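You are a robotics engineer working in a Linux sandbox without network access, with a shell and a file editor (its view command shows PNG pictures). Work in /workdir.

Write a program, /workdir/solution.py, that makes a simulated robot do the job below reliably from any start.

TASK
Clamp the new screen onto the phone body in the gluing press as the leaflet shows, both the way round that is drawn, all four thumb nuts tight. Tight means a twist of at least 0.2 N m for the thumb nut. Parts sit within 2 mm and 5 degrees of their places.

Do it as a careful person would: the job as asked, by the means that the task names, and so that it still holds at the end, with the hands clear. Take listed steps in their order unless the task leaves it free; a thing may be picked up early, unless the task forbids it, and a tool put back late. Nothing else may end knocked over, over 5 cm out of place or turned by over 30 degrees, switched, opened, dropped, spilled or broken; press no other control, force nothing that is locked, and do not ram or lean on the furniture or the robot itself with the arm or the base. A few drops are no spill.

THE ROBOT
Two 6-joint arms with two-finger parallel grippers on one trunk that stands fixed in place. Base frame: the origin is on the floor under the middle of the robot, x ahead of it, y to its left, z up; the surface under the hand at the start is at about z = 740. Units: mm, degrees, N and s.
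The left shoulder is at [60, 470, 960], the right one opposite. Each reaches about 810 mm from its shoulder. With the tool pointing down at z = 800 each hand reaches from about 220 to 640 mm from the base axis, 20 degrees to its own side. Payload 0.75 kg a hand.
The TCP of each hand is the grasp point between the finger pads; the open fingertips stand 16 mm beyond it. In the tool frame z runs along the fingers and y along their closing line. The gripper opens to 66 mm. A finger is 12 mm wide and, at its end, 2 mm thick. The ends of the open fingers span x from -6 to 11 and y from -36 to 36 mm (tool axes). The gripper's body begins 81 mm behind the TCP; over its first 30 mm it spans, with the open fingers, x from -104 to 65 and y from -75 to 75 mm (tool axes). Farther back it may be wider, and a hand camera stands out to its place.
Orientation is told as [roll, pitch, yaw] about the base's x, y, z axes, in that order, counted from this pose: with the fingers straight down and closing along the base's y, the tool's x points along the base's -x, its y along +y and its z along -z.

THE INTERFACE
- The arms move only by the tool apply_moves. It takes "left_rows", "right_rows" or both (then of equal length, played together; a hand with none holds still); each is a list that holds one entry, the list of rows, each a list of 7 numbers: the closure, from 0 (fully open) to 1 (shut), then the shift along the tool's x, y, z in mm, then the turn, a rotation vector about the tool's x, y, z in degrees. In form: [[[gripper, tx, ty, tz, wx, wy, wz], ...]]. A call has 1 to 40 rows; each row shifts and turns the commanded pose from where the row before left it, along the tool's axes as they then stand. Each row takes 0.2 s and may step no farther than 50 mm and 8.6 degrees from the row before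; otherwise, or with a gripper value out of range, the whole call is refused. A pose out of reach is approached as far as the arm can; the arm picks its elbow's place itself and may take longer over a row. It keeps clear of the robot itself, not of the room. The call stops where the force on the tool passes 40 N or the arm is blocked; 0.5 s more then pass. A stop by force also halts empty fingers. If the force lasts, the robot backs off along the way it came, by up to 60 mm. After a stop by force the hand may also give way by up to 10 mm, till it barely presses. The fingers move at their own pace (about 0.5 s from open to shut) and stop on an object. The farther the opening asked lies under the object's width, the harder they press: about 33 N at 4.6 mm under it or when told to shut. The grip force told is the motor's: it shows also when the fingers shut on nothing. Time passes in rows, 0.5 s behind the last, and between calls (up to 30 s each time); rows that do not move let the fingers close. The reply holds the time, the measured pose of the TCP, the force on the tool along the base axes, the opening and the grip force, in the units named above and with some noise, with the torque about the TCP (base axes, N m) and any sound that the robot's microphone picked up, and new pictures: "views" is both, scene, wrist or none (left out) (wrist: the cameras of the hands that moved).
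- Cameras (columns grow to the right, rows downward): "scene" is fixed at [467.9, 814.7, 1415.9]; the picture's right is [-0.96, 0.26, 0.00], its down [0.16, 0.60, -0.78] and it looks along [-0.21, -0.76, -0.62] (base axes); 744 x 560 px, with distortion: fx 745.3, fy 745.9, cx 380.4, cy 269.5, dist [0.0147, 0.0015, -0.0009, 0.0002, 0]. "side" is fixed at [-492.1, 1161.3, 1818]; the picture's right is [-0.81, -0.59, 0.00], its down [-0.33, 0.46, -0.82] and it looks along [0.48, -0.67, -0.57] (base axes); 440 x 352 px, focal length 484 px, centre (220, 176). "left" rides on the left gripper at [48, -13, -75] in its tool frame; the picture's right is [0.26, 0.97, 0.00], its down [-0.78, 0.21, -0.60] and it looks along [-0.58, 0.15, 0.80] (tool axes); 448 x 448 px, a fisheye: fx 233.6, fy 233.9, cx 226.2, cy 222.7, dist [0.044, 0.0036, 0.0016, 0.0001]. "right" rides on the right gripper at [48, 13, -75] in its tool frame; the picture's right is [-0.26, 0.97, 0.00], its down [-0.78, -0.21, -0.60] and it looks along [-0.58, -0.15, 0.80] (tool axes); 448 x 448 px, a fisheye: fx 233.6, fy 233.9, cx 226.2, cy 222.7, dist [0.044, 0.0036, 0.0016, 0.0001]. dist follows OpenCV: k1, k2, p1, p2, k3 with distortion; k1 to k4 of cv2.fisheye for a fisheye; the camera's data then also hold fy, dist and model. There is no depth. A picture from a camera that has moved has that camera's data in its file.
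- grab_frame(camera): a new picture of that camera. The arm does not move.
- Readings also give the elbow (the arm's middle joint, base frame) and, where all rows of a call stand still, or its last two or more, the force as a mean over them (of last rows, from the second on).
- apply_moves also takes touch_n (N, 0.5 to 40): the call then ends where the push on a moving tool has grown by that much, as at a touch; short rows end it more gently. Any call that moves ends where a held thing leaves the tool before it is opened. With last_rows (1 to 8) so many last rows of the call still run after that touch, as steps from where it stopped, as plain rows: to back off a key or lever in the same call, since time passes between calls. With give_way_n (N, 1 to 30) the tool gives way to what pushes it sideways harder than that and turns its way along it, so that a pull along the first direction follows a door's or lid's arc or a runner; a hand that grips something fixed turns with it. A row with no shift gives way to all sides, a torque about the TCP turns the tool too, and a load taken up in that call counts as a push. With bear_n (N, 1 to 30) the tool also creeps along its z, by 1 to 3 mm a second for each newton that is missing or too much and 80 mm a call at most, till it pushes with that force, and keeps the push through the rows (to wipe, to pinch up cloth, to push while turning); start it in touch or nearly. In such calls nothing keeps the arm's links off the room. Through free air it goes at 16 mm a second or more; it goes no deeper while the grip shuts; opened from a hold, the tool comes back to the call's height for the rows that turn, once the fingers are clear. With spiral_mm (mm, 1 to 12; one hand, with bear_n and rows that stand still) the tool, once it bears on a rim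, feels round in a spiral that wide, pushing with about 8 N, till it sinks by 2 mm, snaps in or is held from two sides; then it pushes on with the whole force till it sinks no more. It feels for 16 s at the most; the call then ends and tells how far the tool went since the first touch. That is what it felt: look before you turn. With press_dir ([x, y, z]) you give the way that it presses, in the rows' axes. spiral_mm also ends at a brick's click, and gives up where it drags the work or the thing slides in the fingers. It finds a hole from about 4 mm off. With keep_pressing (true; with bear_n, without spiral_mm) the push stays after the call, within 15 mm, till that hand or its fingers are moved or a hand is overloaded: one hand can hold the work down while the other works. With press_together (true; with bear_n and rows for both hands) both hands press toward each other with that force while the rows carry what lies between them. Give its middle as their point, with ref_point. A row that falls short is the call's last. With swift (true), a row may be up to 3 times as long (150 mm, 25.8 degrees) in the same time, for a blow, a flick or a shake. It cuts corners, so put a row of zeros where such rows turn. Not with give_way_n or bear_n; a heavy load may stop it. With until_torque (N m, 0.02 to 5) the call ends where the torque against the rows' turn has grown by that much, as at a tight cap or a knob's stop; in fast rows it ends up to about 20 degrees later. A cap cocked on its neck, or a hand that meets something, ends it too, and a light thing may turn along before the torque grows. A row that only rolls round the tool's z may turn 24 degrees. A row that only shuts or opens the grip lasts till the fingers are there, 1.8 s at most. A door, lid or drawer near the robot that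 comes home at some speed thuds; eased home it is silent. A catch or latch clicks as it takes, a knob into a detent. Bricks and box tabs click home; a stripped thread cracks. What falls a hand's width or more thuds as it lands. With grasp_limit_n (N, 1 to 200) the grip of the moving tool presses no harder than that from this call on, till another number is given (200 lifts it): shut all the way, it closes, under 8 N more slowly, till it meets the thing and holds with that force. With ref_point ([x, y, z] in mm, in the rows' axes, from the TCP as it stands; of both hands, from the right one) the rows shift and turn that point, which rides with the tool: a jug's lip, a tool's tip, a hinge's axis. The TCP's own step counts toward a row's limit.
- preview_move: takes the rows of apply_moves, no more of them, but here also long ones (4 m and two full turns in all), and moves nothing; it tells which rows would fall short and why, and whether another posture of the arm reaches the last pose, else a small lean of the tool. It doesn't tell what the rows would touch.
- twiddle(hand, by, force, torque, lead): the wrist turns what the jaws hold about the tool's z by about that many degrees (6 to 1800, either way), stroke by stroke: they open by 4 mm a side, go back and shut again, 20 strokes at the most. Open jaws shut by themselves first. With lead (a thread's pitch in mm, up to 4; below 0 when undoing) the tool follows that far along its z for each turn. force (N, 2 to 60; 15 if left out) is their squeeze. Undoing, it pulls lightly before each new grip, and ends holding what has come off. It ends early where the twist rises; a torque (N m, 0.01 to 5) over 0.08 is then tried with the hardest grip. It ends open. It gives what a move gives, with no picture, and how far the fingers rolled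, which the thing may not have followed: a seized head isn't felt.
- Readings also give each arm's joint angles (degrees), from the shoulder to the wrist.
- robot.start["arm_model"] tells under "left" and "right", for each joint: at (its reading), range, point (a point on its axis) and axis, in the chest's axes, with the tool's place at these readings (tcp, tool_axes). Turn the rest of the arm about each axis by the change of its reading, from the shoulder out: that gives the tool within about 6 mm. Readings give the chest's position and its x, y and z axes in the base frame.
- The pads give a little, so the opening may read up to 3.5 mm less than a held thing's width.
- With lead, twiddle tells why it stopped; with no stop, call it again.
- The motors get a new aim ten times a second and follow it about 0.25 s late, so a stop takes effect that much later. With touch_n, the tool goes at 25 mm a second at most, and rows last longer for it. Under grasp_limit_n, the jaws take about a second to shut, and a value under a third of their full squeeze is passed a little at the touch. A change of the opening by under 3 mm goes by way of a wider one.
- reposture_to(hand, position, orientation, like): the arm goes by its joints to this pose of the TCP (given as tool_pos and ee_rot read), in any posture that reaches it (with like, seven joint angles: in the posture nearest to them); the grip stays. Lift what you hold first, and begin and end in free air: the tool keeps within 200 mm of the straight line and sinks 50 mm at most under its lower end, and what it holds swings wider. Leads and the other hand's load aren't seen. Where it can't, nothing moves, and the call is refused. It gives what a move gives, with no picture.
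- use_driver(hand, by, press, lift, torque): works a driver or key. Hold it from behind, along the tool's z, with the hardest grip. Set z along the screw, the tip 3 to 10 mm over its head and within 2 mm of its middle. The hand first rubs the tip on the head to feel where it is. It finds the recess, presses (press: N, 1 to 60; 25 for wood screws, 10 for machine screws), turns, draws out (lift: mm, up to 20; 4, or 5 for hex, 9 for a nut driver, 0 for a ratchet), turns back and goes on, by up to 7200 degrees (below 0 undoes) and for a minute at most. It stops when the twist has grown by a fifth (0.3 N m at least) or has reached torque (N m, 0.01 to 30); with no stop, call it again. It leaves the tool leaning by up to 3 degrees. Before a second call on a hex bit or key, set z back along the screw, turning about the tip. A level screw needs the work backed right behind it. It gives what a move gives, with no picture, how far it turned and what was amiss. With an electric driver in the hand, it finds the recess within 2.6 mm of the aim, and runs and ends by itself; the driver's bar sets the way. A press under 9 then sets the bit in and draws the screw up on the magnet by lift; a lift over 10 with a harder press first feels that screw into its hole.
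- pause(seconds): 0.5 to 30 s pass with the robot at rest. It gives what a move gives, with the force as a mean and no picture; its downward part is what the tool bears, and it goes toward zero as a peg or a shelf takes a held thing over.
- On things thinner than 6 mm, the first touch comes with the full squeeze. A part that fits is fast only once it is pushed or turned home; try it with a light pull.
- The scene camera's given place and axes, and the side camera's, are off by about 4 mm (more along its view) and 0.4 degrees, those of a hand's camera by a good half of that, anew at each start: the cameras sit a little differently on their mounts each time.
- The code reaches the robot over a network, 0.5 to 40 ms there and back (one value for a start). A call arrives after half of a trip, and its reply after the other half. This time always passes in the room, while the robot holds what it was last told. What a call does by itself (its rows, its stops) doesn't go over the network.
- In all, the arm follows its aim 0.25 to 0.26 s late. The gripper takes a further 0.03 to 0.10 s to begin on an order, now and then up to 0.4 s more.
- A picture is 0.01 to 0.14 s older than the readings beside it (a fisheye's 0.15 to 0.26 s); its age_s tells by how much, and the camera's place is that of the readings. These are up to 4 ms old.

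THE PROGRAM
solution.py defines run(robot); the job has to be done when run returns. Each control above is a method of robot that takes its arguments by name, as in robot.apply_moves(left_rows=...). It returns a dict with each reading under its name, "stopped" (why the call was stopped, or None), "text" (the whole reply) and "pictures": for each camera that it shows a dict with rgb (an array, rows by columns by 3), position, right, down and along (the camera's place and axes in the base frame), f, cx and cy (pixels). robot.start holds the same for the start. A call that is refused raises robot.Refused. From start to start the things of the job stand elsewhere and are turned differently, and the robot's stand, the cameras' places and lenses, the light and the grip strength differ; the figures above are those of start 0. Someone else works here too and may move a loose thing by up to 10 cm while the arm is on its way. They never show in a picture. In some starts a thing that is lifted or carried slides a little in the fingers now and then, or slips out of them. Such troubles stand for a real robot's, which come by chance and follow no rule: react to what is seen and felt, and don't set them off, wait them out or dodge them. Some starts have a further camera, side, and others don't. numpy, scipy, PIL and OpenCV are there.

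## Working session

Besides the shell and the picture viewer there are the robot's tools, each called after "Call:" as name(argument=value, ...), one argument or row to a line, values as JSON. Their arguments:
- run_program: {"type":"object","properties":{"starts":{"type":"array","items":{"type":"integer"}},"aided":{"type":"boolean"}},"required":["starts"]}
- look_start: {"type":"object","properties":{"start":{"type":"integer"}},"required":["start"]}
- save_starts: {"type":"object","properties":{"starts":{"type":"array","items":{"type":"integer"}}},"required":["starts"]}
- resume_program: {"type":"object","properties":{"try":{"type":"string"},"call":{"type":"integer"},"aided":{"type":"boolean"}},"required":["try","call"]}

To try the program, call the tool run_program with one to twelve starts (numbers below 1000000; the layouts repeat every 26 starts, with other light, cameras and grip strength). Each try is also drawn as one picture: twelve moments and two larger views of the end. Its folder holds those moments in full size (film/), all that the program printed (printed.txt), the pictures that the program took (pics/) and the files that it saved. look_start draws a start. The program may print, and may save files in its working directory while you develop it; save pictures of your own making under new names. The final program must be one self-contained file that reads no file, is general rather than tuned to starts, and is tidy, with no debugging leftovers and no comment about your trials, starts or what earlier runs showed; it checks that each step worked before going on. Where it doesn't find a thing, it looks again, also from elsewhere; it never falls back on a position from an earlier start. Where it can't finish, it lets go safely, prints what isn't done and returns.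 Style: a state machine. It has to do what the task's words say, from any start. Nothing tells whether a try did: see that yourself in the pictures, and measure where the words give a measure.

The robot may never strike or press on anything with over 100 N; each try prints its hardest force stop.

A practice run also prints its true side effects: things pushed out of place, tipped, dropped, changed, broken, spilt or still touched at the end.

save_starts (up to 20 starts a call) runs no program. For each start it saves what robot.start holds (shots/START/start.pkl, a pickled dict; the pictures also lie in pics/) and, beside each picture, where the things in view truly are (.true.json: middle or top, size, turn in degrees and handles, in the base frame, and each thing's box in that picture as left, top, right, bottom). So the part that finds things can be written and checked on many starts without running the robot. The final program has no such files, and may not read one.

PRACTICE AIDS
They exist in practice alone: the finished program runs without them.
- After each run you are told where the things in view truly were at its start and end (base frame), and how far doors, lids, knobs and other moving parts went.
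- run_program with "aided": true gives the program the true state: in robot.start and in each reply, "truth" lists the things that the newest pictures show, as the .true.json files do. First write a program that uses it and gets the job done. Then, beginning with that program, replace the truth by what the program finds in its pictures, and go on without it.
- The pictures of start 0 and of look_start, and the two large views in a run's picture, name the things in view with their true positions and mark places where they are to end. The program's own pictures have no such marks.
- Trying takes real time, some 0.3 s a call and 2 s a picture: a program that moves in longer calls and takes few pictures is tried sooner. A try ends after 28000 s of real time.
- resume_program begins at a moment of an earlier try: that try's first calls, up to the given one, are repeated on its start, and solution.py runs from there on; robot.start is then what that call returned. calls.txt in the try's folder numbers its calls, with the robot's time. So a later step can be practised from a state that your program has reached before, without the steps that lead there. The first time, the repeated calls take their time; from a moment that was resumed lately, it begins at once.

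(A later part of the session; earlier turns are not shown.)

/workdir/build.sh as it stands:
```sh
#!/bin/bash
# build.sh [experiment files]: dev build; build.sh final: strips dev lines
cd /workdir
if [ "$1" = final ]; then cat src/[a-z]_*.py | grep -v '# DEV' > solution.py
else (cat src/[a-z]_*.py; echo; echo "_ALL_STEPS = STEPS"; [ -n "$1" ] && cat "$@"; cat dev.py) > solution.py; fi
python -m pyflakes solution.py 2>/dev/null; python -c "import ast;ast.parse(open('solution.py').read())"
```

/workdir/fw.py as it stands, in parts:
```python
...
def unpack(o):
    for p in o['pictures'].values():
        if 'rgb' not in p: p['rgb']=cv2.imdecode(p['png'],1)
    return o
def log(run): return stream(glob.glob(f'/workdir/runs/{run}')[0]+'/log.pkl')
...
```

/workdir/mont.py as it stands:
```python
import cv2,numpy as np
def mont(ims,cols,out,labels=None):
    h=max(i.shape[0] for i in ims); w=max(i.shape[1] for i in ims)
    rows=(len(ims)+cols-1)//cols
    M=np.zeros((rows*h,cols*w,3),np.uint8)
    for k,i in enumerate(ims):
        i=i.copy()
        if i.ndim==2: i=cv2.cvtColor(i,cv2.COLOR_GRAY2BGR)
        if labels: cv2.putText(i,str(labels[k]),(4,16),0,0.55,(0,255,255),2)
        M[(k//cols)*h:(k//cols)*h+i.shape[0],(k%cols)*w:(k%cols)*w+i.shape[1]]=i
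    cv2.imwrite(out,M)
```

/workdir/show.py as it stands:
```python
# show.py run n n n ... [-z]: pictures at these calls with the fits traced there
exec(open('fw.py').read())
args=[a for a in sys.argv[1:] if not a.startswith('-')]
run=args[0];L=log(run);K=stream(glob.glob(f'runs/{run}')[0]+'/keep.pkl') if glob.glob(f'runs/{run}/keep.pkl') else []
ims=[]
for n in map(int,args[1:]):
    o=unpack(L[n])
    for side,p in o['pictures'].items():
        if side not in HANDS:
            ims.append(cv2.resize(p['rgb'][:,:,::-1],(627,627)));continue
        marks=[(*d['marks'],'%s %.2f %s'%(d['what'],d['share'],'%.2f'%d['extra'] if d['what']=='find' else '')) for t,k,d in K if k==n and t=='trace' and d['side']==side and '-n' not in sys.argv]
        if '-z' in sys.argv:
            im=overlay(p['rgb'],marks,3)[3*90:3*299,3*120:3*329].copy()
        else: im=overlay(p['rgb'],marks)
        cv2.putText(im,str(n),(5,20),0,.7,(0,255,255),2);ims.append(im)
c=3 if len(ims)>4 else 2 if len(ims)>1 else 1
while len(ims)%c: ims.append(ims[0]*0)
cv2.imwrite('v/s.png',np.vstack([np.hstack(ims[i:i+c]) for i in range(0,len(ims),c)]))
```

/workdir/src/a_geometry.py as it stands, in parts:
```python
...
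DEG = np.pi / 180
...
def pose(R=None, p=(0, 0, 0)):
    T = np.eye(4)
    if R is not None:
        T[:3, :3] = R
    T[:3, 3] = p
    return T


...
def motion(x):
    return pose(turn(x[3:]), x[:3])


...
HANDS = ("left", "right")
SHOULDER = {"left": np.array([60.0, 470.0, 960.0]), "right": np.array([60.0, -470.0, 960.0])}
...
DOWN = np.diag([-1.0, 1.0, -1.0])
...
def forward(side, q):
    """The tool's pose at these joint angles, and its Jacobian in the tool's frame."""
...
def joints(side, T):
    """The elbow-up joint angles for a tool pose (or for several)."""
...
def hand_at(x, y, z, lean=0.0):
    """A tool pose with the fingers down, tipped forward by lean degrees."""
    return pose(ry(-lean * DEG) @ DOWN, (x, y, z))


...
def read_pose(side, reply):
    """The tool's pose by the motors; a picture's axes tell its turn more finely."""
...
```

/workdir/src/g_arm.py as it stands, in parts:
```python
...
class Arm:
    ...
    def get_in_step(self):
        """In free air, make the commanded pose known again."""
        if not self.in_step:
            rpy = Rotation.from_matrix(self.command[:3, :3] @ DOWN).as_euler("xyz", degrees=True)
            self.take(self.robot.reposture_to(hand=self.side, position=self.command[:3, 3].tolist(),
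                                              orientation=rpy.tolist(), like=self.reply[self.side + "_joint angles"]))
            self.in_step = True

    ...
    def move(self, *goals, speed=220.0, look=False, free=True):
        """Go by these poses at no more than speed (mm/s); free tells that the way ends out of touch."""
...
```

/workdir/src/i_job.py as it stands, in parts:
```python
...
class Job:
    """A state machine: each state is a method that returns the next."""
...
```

```bash
cd /workdir; grep -A12 "nut rests" runs/011_start24/notes.txt | cut -c1-900; python - <<'E'
exec(open('/workdir/fw.py').read())
L=log('011_start24')
for n in (31,33): print(L[n]['text'][:700]); print()
E
echo; awk '/plan silicone/{f=1} f' runs/011_start21/notes.txt | cut -c1-110 | head -60; tail -32 runs/011_start16/notes.txt | cut -c1-130
```

```text
29 73s nut rests at [ 0.6  -0.23 54.96] [56.7, 55.6, 0.0, 48.5, -2.9, 67.2, -5.0]
30 73s    hold thumb nut 1.00 48 [ 0.03 -0.31 -0.17  0.81  0.03  0.02]
30 73s STATE screw
31 138s twiddle [-8.   -2.09 23.83]  the grip shut on nothing
31 138s clock: 137.9
left_tool_pos: [285.8, 390.4, 960.4]
left_ee_rot: [3.0, -3.0, -1.5]
left_contact_force: [0.2, -0.1, 0.0]
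left_mean force: [-0.08, -0.06, 0.04]
left_moment: [-0.01, -0.02, -0.01]
left_opening: 65.8
left_gripper_force: 0.2
left_joint angles: [22.6, -20.5, 0.0, 130.4, -4.2, 68.4, 22.6]
clock: 137.9
left_tool_pos: [285.8, 390.4, 960.4]
left_ee_rot: [3.0, -3.0, -1.5]
left_contact_force: [0.2, -0.1, 0.0]
left_mean force: [-0.08, -0.06, 0.04]
left_moment: [-0.01, -0.02, -0.01]
left_opening: 65.8
left_gripper_force: 0.2
left_joint angles: [22.6, -20.5, 0.0, 130.4, -4.2, 68.4, 22.6]
left_elbow: [15.8, 487.4, 1261.2]
right_tool_pos: [398.3, 27.2, 777.5]
right_ee_rot: [3.3, 1.5, -64.5]
right_contact_force: [-5.9, -8.6, -1.3]
right_mean force: [-3.66, -5.25, 0.11]
right_moment: [0.19, -0.09, 0.02]
right_opening: 15.1
right_gripper_force: 23.9
right_joint angles: [55.9, 63.7, 0.0, 38.4, -0.3, 74.2, 120.5]
right_elbow: [224.1, -228.1, 1041.1]
chest position: [0.0, -0.1, 959.9]
chest 

clock: 201.4
left_tool_pos: [285.8, 390.5, 960.5]
left_ee_rot: [3.0, -3.0, -1.6]
left_contact_force: [-0.3, -0.5, -0.2]
left_moment: [-0.03, 0.01, -0.03]
left_opening: 65.8
left_gripper_force: 0.1
left_joint angles: [22.6, -20.5, 0.0, 130.4, -4.2, 68.4, 22.6]
left_elbow: [15.8, 487.4, 1261.2]
right_tool_pos: [400.3, 31.0, 770.0]
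right_ee_rot: [3.8, 0.3, -44.6]
right_contact_force: [-0.7, -1.2, -0.1]
right_moment: [0.05, 0.02, 0.0]
right_opening: 65.9
right_gripper_force: 0.0
right_joint angles: [55.9, 65.9, 0.0, 35.3, -0.3, 74.9, 100.6]
right_elbow: [227.8, -222.1, 1028.7]
chest position: [0.0, -0.1, 959.9]
chest axes: [[1.0, 0.0, 0.0], [0.0, 1.0, 0.0], [0.0, 0.0, 1.0]]
stopped: the force on


141 236s plan silicone pad [462.32 331.9  750.53] left cost 0.1 lean 0 width 58 place [0. 0.]
141 236s STATE approach
142 241s    found off by [-3.08  0.97  1.64] lean 0
142 241s plan silicone pad [459.25 332.86 752.18] left cost 0.1 lean 0 width 58 place [0. 0.]
142 241s STATE grasp
143 243s    follow silicone pad 0.93 140 [-0.28 -0.22 -0.25  0.02  0.14 -0.03]
144 244s    aim 0 [ 3.66 -1.59  0.   -0.39 -0.94 -0.07] height 7.5
145 245s    aim 1 [ 0.09 -0.98  0.   -0.22 -0.01 -0.16] height 6.5
145 245s    lower: left 6.5 pushed 0.0 [-2.86  0.11]
146 246s    lower: left 3.3 pushed 1.2 [-1.83 -0.06]
147 247s    lower: left 0.6 pushed 0.7 [ 0.21 -1.01]
148 248s    gripped 56.70 [-0.23  1.01 -0.55  0.15 -0.22 -0.15]
149 250s    hold silicone pad 0.97 129 [-0.31 -0.21  1.02 -0.29 -0.49 -0.09]
149 250s STATE insert
150 254s    hold silicone pad 0.94 125 [-0.03 -0.01  0.04 -0.15  0.1  -0.05]
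150 254s    follow press 0.92 118 [-1.13 -0.41 -1.2  -0.11  0.12 -0.09]
151 255s    hold silicone pad 0.69 92 [ 0.03 -0.02 -0.   -0.17  0.08  0.04]
151 255s    follow press 1.00 133 [ 0.19  0.19  0.96 -0.04 -0.19 -0.09]
151 255s    aim 0 [ 1.61 -1.82  0.   -0.56 -0.22 -0.07] height 11.2
152 256s    aim 1 [-1.85  2.96  0.    0.49  0.48 -0.14] height 9.5
153 257s    aim 2 [ 0.74 -0.12  0.   -0.23 -0.29 -0.12] height 9.2
154 258s    aim 3 [-0.77  0.66  0.   -0.    0.01 -0.12] height 9.1
155 259s    aim 4 [ 0.52 -1.41  0.   -0.52 -0.28  0.29] height 9.1
156 260s    aim 5 [-0.72 -0.57  0.   -0.22 -0.    0.08] height 9.3
157 261s    aim 6 [-0.74 -0.45  0.   -0.21  0.01 -0.11] height 9.2
157 261s    lower: left 9.2 pushed 0.0 [-2.77  1.91]
158 262s    lower: left 5.3 pushed -0.9 [-1.26  2.08]
159 263s    lower: left 4.0 pushed 2.8 [-1.62  2.18]
160 264s    lower: left 3.6 pushed 4.1 [-1.62  2.24]
161 265s    lower: left 3.5 pushed 6.0 [-1.72  2.23]
161 265s    not through False [-1.72  2.23  0.    0.28  0.45 -0.09]
163 267s    hold silicone pad 0.75 100 [ 0.49 -0.05  0.11 -0.16 -0.1   0.1 ]
163 267s    follow press 0.99 132 [ 0.04  0.04  0.3  -0.01 -0.07 -0.08]
163 267s    aim 0 [ 2.33 -2.58  0.   -0.92 -0.53 -0.23] height 12.3
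164 268s    aim 1 [ 0.41 -0.16  0.   -0.31  0.02 -0.28] height 12.6
164 268s    lower: left 12.6 pushed 0.0 [-2.31  3.02]
165 269s    lower: left 10.9 pushed 1.9 [-2.77  3.73]
166 270s    lower: left 7.6 pushed 1.6 [-1.79  2.21]
167 271s    lower: left 5.1 pushed 1.1 [-2.06  1.87]
168 272s    lower: left 3.8 pushed 3.3 [-1.66  1.54]
169 273s    lower: left 3.7 pushed 6.4 [-1.59  1.44]
169 273s    not through False [-1.59  1.44 -0.19  0.43  0.49  0.07]
171 274s    hold silicone pad 0.73 97 [ 0.04  0.13 -0.01 -0.04 -0.25 -0.27]
171 274s    follow press 0.99 108 [ 0.29  0.69 -0.35  0.12 -0.07 -0.01]
171 274s    aim 0 [ 1.93 -2.08  0.   -0.91 -0.67  0.16] height 16.5
172 276s    aim 1 [ 0.53 -0.59  0.   -0.57 -0.31  0.1 ] height 16.1
173 276s    aim 2 [-1.51  1.38  0.    0.19 -0.19 -0.  ] height 15.4
174 277s    aim 3 [-1.13 -0.01 -0.   -0.2  -0.27  0.1 ] height 15.2
175 278s    aim 4 [-0.68 -0.55 -0.   -0.27 -0.34  0.11] height 14.8
176 279s    aim 5 [ 0.52 -0.34  0.   -0.39 -0.45  0.12] height 13.6
176 279s    lower: left 13.6 pushed 0.0 [-2.46  3.1 ]
177 280s    lower: left 11.3 pushed 1.2 [-0.79  1.31]
178 281s    lower: left 10.5 pushed 2.4 [-1.42  1.93]
179 282s    lower: left 6.8 pushed 1.2 [-0.98  1.38]
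180 283s    lower: left 5.1 pushed 4.0 [0.18 1.21]
181 284s    lower: left 4.0 pushed 5.9 [0.37 0.99]
181 284s    not through False [ 0.37  0.99 -0.49 -0.17 -0.05 -0.33]
183 286s    hold silicone pad 0.75 100 [ 0.02 -0.07 -0.03 -0.04  0.1   0.11]
183 286s    follow press 0.96 104 [-0.49 -1.22 -0.41 -0.27  0.06  0.08]
183 286s    aim 0 [ 3.43 -2.78  0.   -0.48 -0.5   0.17] height 11.8
175 283s    lower: left 3.0 pushed 4.1 [-0.69  0.34]
176 284s    gripped 56.90 [ 0.81 -0.35 -2.99 -0.18 -0.91 -0.16]
177 286s    hold phone body 0.82 268 [ 0.03  0.15  0.81  0.15  0.05 -0.18]
177 286s STATE insert
178 291s    hold phone body 0.75 244 [-0.09  0.    0.    0.08  0.08  0.08]
178 291s    follow press 0.87 98 [-0.98 -0.36 -2.12 -0.07  0.25 -0.01]
179 292s    hold phone body 0.69 224 [-0.01  0.01  0.02  0.04  0.   -0.01]
179 292s    follow press 0.96 103 [ 0.16  0.53  1.08  0.08 -0.    0.04]
179 292s    aim 0 [ 3.7  -2.53  0.   -0.86 -0.7  -0.07] height 11.2
180 293s    aim 1 [ 1.65 -0.09  0.   -0.13 -0.17 -0.01] height 8.7
181 294s    aim 2 [-0.2   0.24  0.    0.2  -0.05 -0.02] height 6.8
181 294s    lower: left 6.8 pushed 0.0 [-1.81  1.62]
182 295s    lower: left 5.4 pushed 3.6 [-2.5   1.64]
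183 296s    lower: left 4.1 pushed 6.7 [-2.45  1.97]
183 296s    not through False [-2.45  1.97 -0.56  0.87  0.68  0.01]
185 298s    hold phone body 0.67 220 [-0.12  0.01  0.09  0.09  1.04 -0.  ]
185 298s    follow press 0.92 98 [ 0.12  1.49  0.87  0.29 -0.12 -0.  ]
185 298s    aim 0 [ 2.82 -2.78  0.   -1.95 -0.76 -0.02] height 12.9
186 299s    aim 1 [ 1.19  0.25  0.   -0.96 -0.47  0.  ] height 12.3
187 300s    aim 2 [-1.32  1.47  0.   -0.13 -0.19  0.04] height 12.2
188 301s    aim 3 [-1.38 -0.78  0.   -0.5  -0.62 -0.09] height 13.0
189 302s    aim 4 [-0.43 -0.3   0.   -0.97 -0.68 -0.08] height 18.6
190 303s    aim 5 [-0.93  0.31  0.   -0.79 -0.51 -0.11] height 17.5
191 304s    aim 6 [-0.05 -0.66  0.   -0.91 -0.69 -0.17] height 14.4
191 304s    lower: left 14.4 pushed 0.0 [-3.38  2.13]
192 305s    lower: left 14.6 pushed 5.2 [-2.4   1.78]
192 305s    not through False [ -2.4    1.78 -11.1    0.15  -0.04  -0.09]
194 306s    hold phone body 0.67 220 [-0.23 -0.05 -4.79 -0.13  1.57  0.01]
194 306s    follow press 0.90 98 [-0.04 -1.12 -0.09 -0.17  0.06 -0.01]
194 306s    aim 0 [ 0.03 -1.95  0.   -2.2  -0.27 -0.01] height 4.1
195 308s TROUBLE the left arm was stopped: stopped in row 2 (left hand): the held thing left the tool; the commanded pose is now t
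195 308s STATE recover
```

```bash
cd /workdir; python show.py 011_start24 30 32 34 36 38 40 -z
```

```text
(no output)
```

View /workdir/v/s.png

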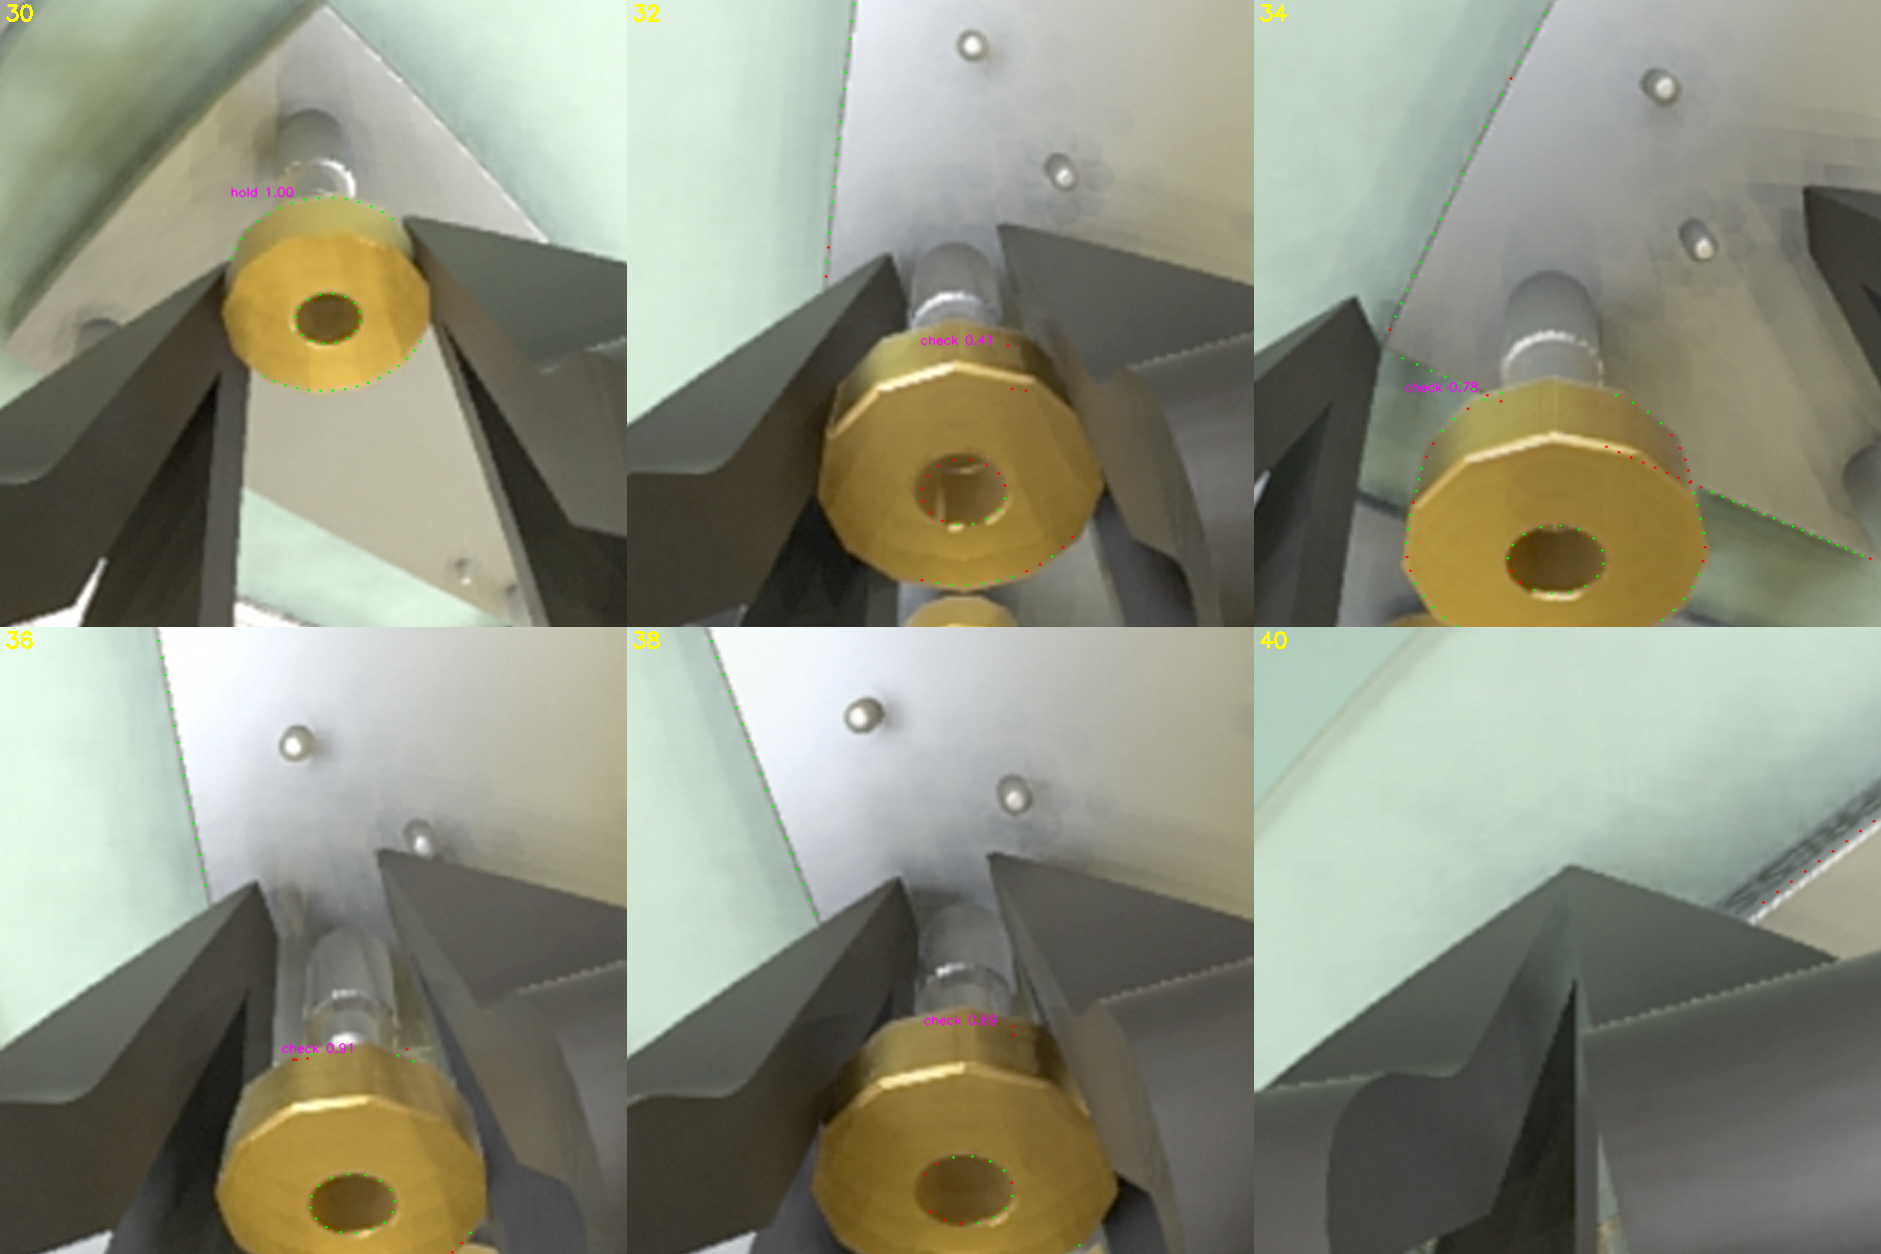

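```bash
cd /workdir; cat > t38.py <<'E'
exec(open('fw.py').read())
def track(run):
    L=log(run);cmd={h:read_pose(h,unpack(L[0])) for h in HANDS};out=[]
    for n,o in enumerate(L[1:],1):
        name,kw=o['call']
        if name=='reposture_to':
            h=kw['hand'];cmd[h]=pose(Rotation.from_euler('xyz',kw['orientation'],degrees=True).as_matrix()@DOWN,kw['position']);rows=[]
        elif name=='apply_moves':
            h='left' if 'left_rows' in kw else 'right';rows=kw[h+'_rows'][0]
            for r in rows: cmd[h]=cmd[h]@motion(np.r_[r[1:4],np.array(r[4:])*DEG])
        else: continue
        rd=read_pose(h,dict(o,pictures={}))
        if o['stopped']: cmd[h]=rd
        out.append((n,h,joints(h,cmd[h])/DEG,joints(h,rd)/DEG,len(rows),o[h+'_opening'],o['clock'],o[h+'_contact_force'],o[h+'_moment']))
    return out
if __name__=='__main__':
    T=track(sys.argv[1]);a,b=int(sys.argv[2]),int(sys.argv[3])
    for p,t in zip(T,T[1:]):
        if a<=t[0]<=b: print(t[0],t[4],'dc',t[2]-p[2],'dq',t[3]-p[3],'lag',t[2]-t[3])
E
python t38.py 011_start21 151 183; python t38.py 011_start16 184 195
```

```text
151 3 dc [ 0.42  1.7  -0.37 -0.03 -1.76  0.03] dq [ 0.23  1.65  0.02 -0.01 -1.8   0.07] lag [ 0.2  -0.08 -1.04 -0.15  0.19 -0.06]
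152 2 dc [ 0.05  0.    0.   -0.18 -1.09  0.3 ] dq [ 0.03  0.41 -0.44 -0.31 -1.1   0.15] lag [ 0.21 -0.49 -0.6  -0.01  0.2   0.09]
153 2 dc [ 0.05 -0.   -0.    0.    0.92  0.14] dq [ 0.05  0.    0.04 -0.07  1.02  0.07] lag [ 0.21 -0.49 -0.63  0.05  0.1   0.16]
154 2 dc [ 0.02  0.   -0.    0.16 -0.4   0.09] dq [ 0.03  0.07 -0.11  0.07 -0.31  0.01] lag [ 0.2  -0.56 -0.53  0.15  0.01  0.25]
155 2 dc [-0.   -0.    0.   -0.    0.46  0.08] dq [-0.01 -0.05  0.1   0.15  0.53  0.34] lag [ 0.21 -0.5  -0.62 -0.01 -0.05 -0.01]
156 2 dc [-0.   -0.    0.   -0.16 -0.46 -0.49] dq [ 0.03 -0.04  0.04 -0.   -0.43 -0.16] lag [ 0.17 -0.47 -0.66 -0.16 -0.08 -0.34]
157 2 dc [-0.26  0.    0.   -0.1   0.    0.  ] dq [-0.01  0.02 -0.02  0.   -0.   -0.21] lag [-0.08 -0.49 -0.64 -0.26 -0.08 -0.13]
158 2 dc [ 0.    0.76 -0.    0.    0.    0.  ] dq [-0.04  0.45 -0.1  -0.23  0.   -0.05] lag [-0.04 -0.18 -0.54 -0.04 -0.08 -0.08]
159 2 dc [ 0.    0.45 -0.    0.    0.   -0.  ] dq [-0.03  0.07  0.13  0.15 -0.34  0.02] lag [-0.    0.2  -0.67 -0.19  0.26 -0.1 ]
160 2 dc [ 0.    0.24  0.    0.   -0.    0.  ] dq [-0.03  0.11 -0.14  0.08  0.1  -0.06] lag [ 0.03  0.33 -0.52 -0.26  0.16 -0.03]
161 2 dc [-0.    0.22  0.    0.    0.   -0.  ] dq [ 0.01  0.03 -0.03 -0.    0.    0.01] lag [ 0.02  0.53 -0.49 -0.26  0.15 -0.04]
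162 2 dc [ 0.08 -3.6  -0.06  0.06  2.32  0.17] dq [ 0.01 -0.9   0.12 -0.06  2.26 -0.  ] lag [ 0.1  -2.17 -0.67 -0.15  0.21  0.13]
163 2 dc [ 0.07  0.33  0.08 -0.04 -1.45  0.1 ] dq [-0.   -0.02 -0.14 -0.01 -0.97  0.01] lag [ 0.17 -1.82 -0.46 -0.18 -0.26  0.22]
164 2 dc [ 0.05  0.    0.   -0.18 -0.97  0.3 ] dq [ 0.   -0.09  0.13 -0.08 -0.96  0.04] lag [ 0.22 -1.72 -0.59 -0.28 -0.27  0.49]
165 2 dc [-0.    1.63 -0.    0.    0.   -0.  ] dq [ 0.13  0.17  0.01 -0.4  -0.37  0.68] lag [ 0.09 -0.26 -0.6   0.12  0.1  -0.19]
166 2 dc [ 0.    0.29 -0.    0.    0.   -0.  ] dq [ 0.    0.32  0.05  0.08  0.12 -0.02] lag [ 0.09 -0.29 -0.65  0.04 -0.03 -0.17]
167 2 dc [ 0.    0.29 -0.   -0.    0.    0.  ] dq [ 0.04  0.34 -0.17 -0.   -0.03  0.05] lag [ 0.05 -0.34 -0.49  0.04  0.01 -0.22]
168 2 dc [-0.    0.29  0.   -0.   -0.   -0.  ] dq [-0.04  0.06  0.15  0.08 -0.14 -0.16] lag [ 0.08 -0.11 -0.64 -0.04  0.15 -0.06]
169 2 dc [-0.    0.23  0.   -0.    0.   -0.  ] dq [-0.03 -0.08  0.19  0.07 -0.18 -0.05] lag [ 0.11  0.21 -0.83 -0.11  0.33 -0.01]
170 2 dc [ 0.   -3.33 -0.87 -0.05  2.51 -0.09] dq [ 0.02 -0.99 -0.51 -0.12  2.5   0.11] lag [ 0.09 -2.13 -1.19 -0.04  0.34 -0.21]
171 2 dc [-0.02  1.89  0.2   0.07 -1.37 -0.18] dq [-0.01 -0.03 -0.02  0.06 -1.17 -0.32] lag [ 0.08 -0.21 -0.97 -0.03  0.13 -0.07]
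172 2 dc [ 0.09 -0.    0.   -0.2  -0.99 -0.  ] dq [ 0.    0.11 -0.13 -0.01 -0.41  0.  ] lag [ 0.17 -0.32 -0.84 -0.22 -0.44 -0.08]
173 2 dc [ 0.04  0.   -0.   -0.11 -0.17  0.  ] dq [ 0.18  0.18 -0.21 -0.47 -0.53  0.25] lag [ 0.02 -0.5  -0.63  0.14 -0.08 -0.33]
174 2 dc [-0.18 -0.   -0.    0.25  0.82 -0.15] dq [-0.01  0.02 -0.    0.23  0.34  0.  ] lag [-0.14 -0.52 -0.63  0.16  0.4  -0.48]
175 2 dc [-0.07  0.   -0.    0.04  0.11 -0.16] dq [ 0.   -0.04  0.15  0.    0.03  0.01] lag [-0.22 -0.48 -0.78  0.2   0.49 -0.65]
176 2 dc [-0.08 -0.    0.    0.04 -0.   -0.17] dq [-0.11  0.11  0.02  0.01  0.15 -0.1 ] lag [-0.19 -0.59 -0.8   0.23  0.34 -0.71]
177 2 dc [0.   0.53 0.   0.   0.   0.  ] dq [-0.11  0.24 -0.    0.32  0.45 -0.72] lag [-0.07 -0.3  -0.79 -0.09 -0.11  0.02]
178 2 dc [ 0.    0.29  0.    0.   -0.    0.  ] dq [ 0.    0.16 -0.15 -0.   -0.15  0.  ] lag [-0.08 -0.17 -0.65 -0.09  0.04  0.01]
179 2 dc [ 0.    0.29 -0.    0.    0.    0.  ] dq [ 0.01  0.42 -0.07 -0.   -0.06  0.11] lag [-0.08 -0.3  -0.57 -0.08  0.1  -0.1 ]
180 2 dc [ 0.    0.29  0.   -0.   -0.   -0.  ] dq [ 0.01 -0.01  0.36 -0.23 -0.29  0.  ] lag [-0.09 -0.01 -0.93  0.15  0.38 -0.1 ]
181 2 dc [-0.    0.29  0.   -0.   -0.    0.  ] dq [-0.03  0.09  0.04  0.07 -0.06 -0.05] lag [-0.06  0.19 -0.97  0.07  0.45 -0.05]
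182 2 dc [ 0.13 -3.59  0.04 -0.08  1.27  0.57] dq [-0.01 -1.44  0.08  0.08  1.17  0.52] lag [ 0.07 -1.96 -1.01 -0.09  0.55 -0.  ]
183 2 dc [ 0.13  1.96  1.01 -0.19 -1.28 -0.06] dq [ 0.03  0.05  1.15 -0.24 -1.27  0.06] lag [ 0.18 -0.05 -1.15 -0.03  0.53 -0.12]
184 2 dc [-0.08 -2.68 -1.6   0.29  3.11 -0.56] dq [ 0.   -0.16 -1.16  0.18  3.36 -0.28] lag [-0.24 -2.46 -1.14  0.15  0.25 -0.41]
185 2 dc [-0.08  0.27  0.21 -0.03 -1.43  0.03] dq [-0.01 -0.14 -0.16  0.04 -0.91 -0.04] lag [-0.31 -2.05 -0.76  0.09 -0.27 -0.34]
186 2 dc [ 0.41  0.    0.   -0.89 -1.    0.71] dq [ 0.08  0.03  0.12 -0.49 -0.97  0.28] lag [ 0.02 -2.08 -0.88 -0.32 -0.3   0.09]
187 2 dc [ 0.14  0.   -0.   -0.22 -0.14  0.2 ] dq [ 0.24 -0.13  0.37 -0.44 -0.98  0.44] lag [-0.07 -1.95 -1.25 -0.1   0.53 -0.15]
188 2 dc [-0.   -0.    0.    0.27  0.34 -0.26] dq [ 0.17  0.13 -0.44 -0.04  0.81 -0.03] lag [-0.24 -2.07 -0.81  0.21  0.07 -0.38]
189 2 dc [-0.26 -0.    0.    0.06  0.1   0.  ] dq [-0.19 -0.12 -0.85  0.32  0.8  -0.32] lag [-0.31 -1.96  0.04 -0.05 -0.63 -0.06]
190 2 dc [ 0.   0.  -0.  -0.2  0.   0.1] dq [-0.01  0.05  0.12 -0.01 -0.31 -0.  ] lag [-0.3  -2.01 -0.08 -0.24 -0.32  0.04]
191 2 dc [ 0.16 -0.    0.   -0.12  0.62  0.11] dq [ 0.01  0.09  0.4  -0.05  0.01 -0.04] lag [-0.16 -2.1  -0.47 -0.31  0.29  0.19]
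192 2 dc [ 0.    1.59  0.   -0.   -0.    0.  ] dq [ 0.06 -0.16  0.29 -0.3   0.04  0.24] lag [-0.22 -0.35 -0.76 -0.01  0.25 -0.05]
193 1 dc [-0.1  -3.22  2.55  0.13 -0.84 -0.06] dq [ 0.02  0.17 -0.14 -0.05  0.48  0.04] lag [-0.33 -3.74  1.93  0.17 -1.07 -0.14]
194 2 dc [-0.12 -0.21  1.39  0.15 -1.38  0.05] dq [-0.15 -0.46  1.81  0.42 -1.37 -0.07] lag [-0.3  -3.48  1.51 -0.1  -1.08 -0.02]
195 2 dc [ 0.47  3.2  -1.43 -0.77  0.71  0.59] dq [ 0.17 -0.28  0.08 -0.87 -0.38  0.57] lag [0. 0. 0. 0. 0. 0.]
```

```bash
cd /workdir; cat > t39.py <<'E'
exec(open('t38.py').read().split("if __name__")[0])
import itertools
rows=[]
for run in sorted(glob.glob('runs/009*')+glob.glob('runs/011*')):
    run=run[5:];T=track(run);last={}
    for t in T:
        h=t[1]
        if h in last and t[4]>0:
            p=last[h];rows.append((run,h,t[2]-p[2],t[3]-p[3],t[2]-t[3],t[3],t[4],t[5]))
        last[h]=t
im=np.full((900,1500,3),255,np.uint8)
for j in range(6):
    ox,oy=(j%3)*500,(j//3)*450+225
    sc=70 if j==1 else 150
    for g in np.arange(-3,3.1,.5):
        if abs(g*sc)<220: cv2.line(im,(ox,int(oy-g*sc)),(ox+495,int(oy-g*sc)),(0,0,0) if g==0 else (215,215,215))
    for run,h,dc,dq,lag,q,n,op in rows:
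        if abs(dq[j])>(.3 if j else .15) and dq[j]*dc[j]>0 and n<=(4 if j!=1 else 8):
            r=np.hypot(*(forward(h,q*DEG)[0][:2,3]-SHOULDER[h][:2]))
            x=(r-350)/350*490
            if abs(lag[j]*sc)<220: cv2.circle(im,(int(ox+x),int(oy-lag[j]*sc)),2,((0,0,255) if dq[j]>0 else (255,0,0)) if op<55 or op>60 else ((0,160,255) if dq[j]>0 else (0,170,0)),-1)
    cv2.putText(im,'J%d  r 350..700, grid .5deg'%(j+1),(ox+5,oy-205),0,.5,(0,0,0))
cv2.imwrite('v/s.png',im)
E
python t39.py
```

```text
(no output)
```

View /workdir/v/s.png

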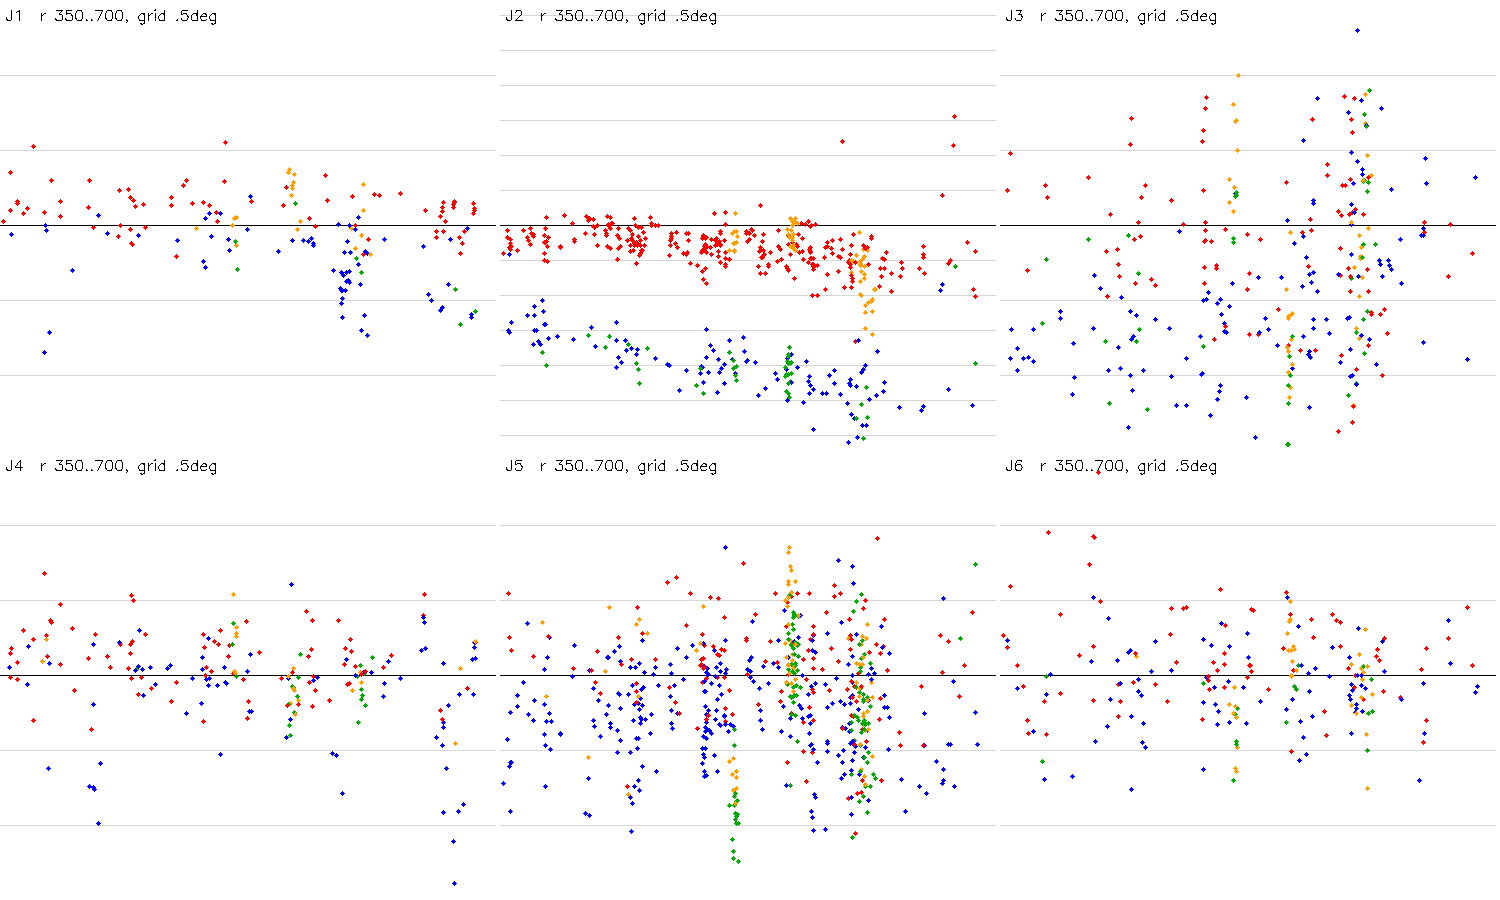

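```bash
cd /workdir; cp exp.py exp_nut.py; cat > exp.py <<'E'

def run(robot):
    J = Job(robot)
    arm = J.arms["right"]; arm.get_in_step()
    arm.move(hand_at(450, -60, 830)); arm.get_in_step()
    def rows(*rs, **kw):
        robot.apply_moves(right_rows=[[[0.0, *map(float, r)] for r in rs]], views="none", **kw)
        for r in rs: arm.command = arm.command @ motion(np.array(r) * [1, 1, 1, DEG, DEG, DEG])
    Z = (0, 0, 0, 0, 0, 0)
    for k in range(6): rows(Z)
    for k in range(14): rows((0, 0, 0, 0, 0, 0.15))
    for k in range(14): rows((0, 0, 0, 0, 0, -0.15))
    for k in range(14): rows((0.2, 0.3, 0, 0, 0, 0))
    for k in range(14): rows((-0.2, -0.3, 0, 0, 0, 0))
    # with a wrist roll detour
    for k in range(12): rows((0.2, 0.3, 0, 0, 0, 3), (0, 0, 0, 0, 0, -3))
    for k in range(6): rows((0, 0, 0, 0, 0, 3), (0, 0, 0, 0, 0, -3))
    for k in range(6): rows(Z, Z, Z)
    for k in range(12):
        arm.command = arm.command @ motion(np.array((-0.2, -0.3, 0, 0, 0, 0.0))); arm.in_step = False; arm.get_in_step()
    for k in range(12):
        arm.command = arm.command @ motion(np.array((0, 0, 0, 0, 0, 0.15 * DEG))); arm.in_step = False; arm.get_in_step()
E
./build.sh exp.py
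```

```text
(no output)
```

Call:
run_program(
  starts=[21],
  aided=true,
)

```text
start 21: the program ran to its end; ended at 89 s after 112 calls; force stops 0; side effects: none; picture: runs/012_start21/film.png
truly, at the start (base frame, mm): press base middle [434.0, 59.0, 767.0], turned -93.0 degrees; corner block middle [280.0, -99.0, 753.0], turned -90.0 degrees; nylon washer middle [281.0, -162.0, 755.0], turned -90.0 degrees; corner block middle [410.0, -228.0, 753.0], turned 15.0 degrees; nylon washer middle [347.0, -162.0, 755.0], turned -90.0 degrees; corner block middle [414.0, -101.0, 753.0], turned 90.0 degrees; nylon washer middle [413.0, -162.0, 755.0], turned -90.0 degrees; corner block middle [583.0, -249.0, 748.0], turned -91.0 degrees; nylon washer middle [479.0, -162.0, 755.0], turned -90.0 degrees; silicone pad middle [306.0, 335.0, 755.0], turned -2.0 degrees; silicone pad middle [460.0, 329.0, 755.0], turned -2.0 degrees; phone body middle [457.0, 239.0, 757.0], turned 178.0 degrees; new screen middle [303.0, 245.0, 754.0], turned 178.0 degrees; pressure plate middle [277.0, 74.0, 756.0], turned -92.0 degrees; thumb nut middle [468.0, -231.0, 750.0], turned -124.0 degrees; thumb nut middle [270.0, -213.0, 752.0], turned 167.0 degrees
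truly, at the end (base frame, mm): press base middle [434.0, 59.0, 767.0], turned -93.0 degrees; corner block middle [280.0, -99.0, 753.0], turned -90.0 degrees; nylon washer middle [281.0, -162.0, 755.0], turned -90.0 degrees; corner block middle [410.0, -228.0, 753.0], turned 15.0 degrees; nylon washer middle [347.0, -162.0, 755.0], turned -90.0 degrees; corner block middle [414.0, -101.0, 753.0], turned 90.0 degrees; nylon washer middle [413.0, -162.0, 755.0], turned -90.0 degrees; corner block middle [583.0, -249.0, 748.0], turned -91.0 degrees; nylon washer middle [479.0, -162.0, 755.0], turned -90.0 degrees; silicone pad middle [306.0, 335.0, 755.0], turned -2.0 degrees; silicone pad middle [460.0, 329.0, 755.0], turned -2.0 degrees; phone body middle [457.0, 239.0, 757.0], turned 178.0 degrees; new screen middle [303.0, 245.0, 754.0], turned 178.0 degrees; pressure plate middle [277.0, 74.0, 756.0], turned -92.0 degrees; thumb nut middle [468.0, -231.0, 750.0], turned -124.0 degrees; thumb nut middle [270.0, -213.0, 752.0], turned 167.0 degrees
cpu 0 s
```

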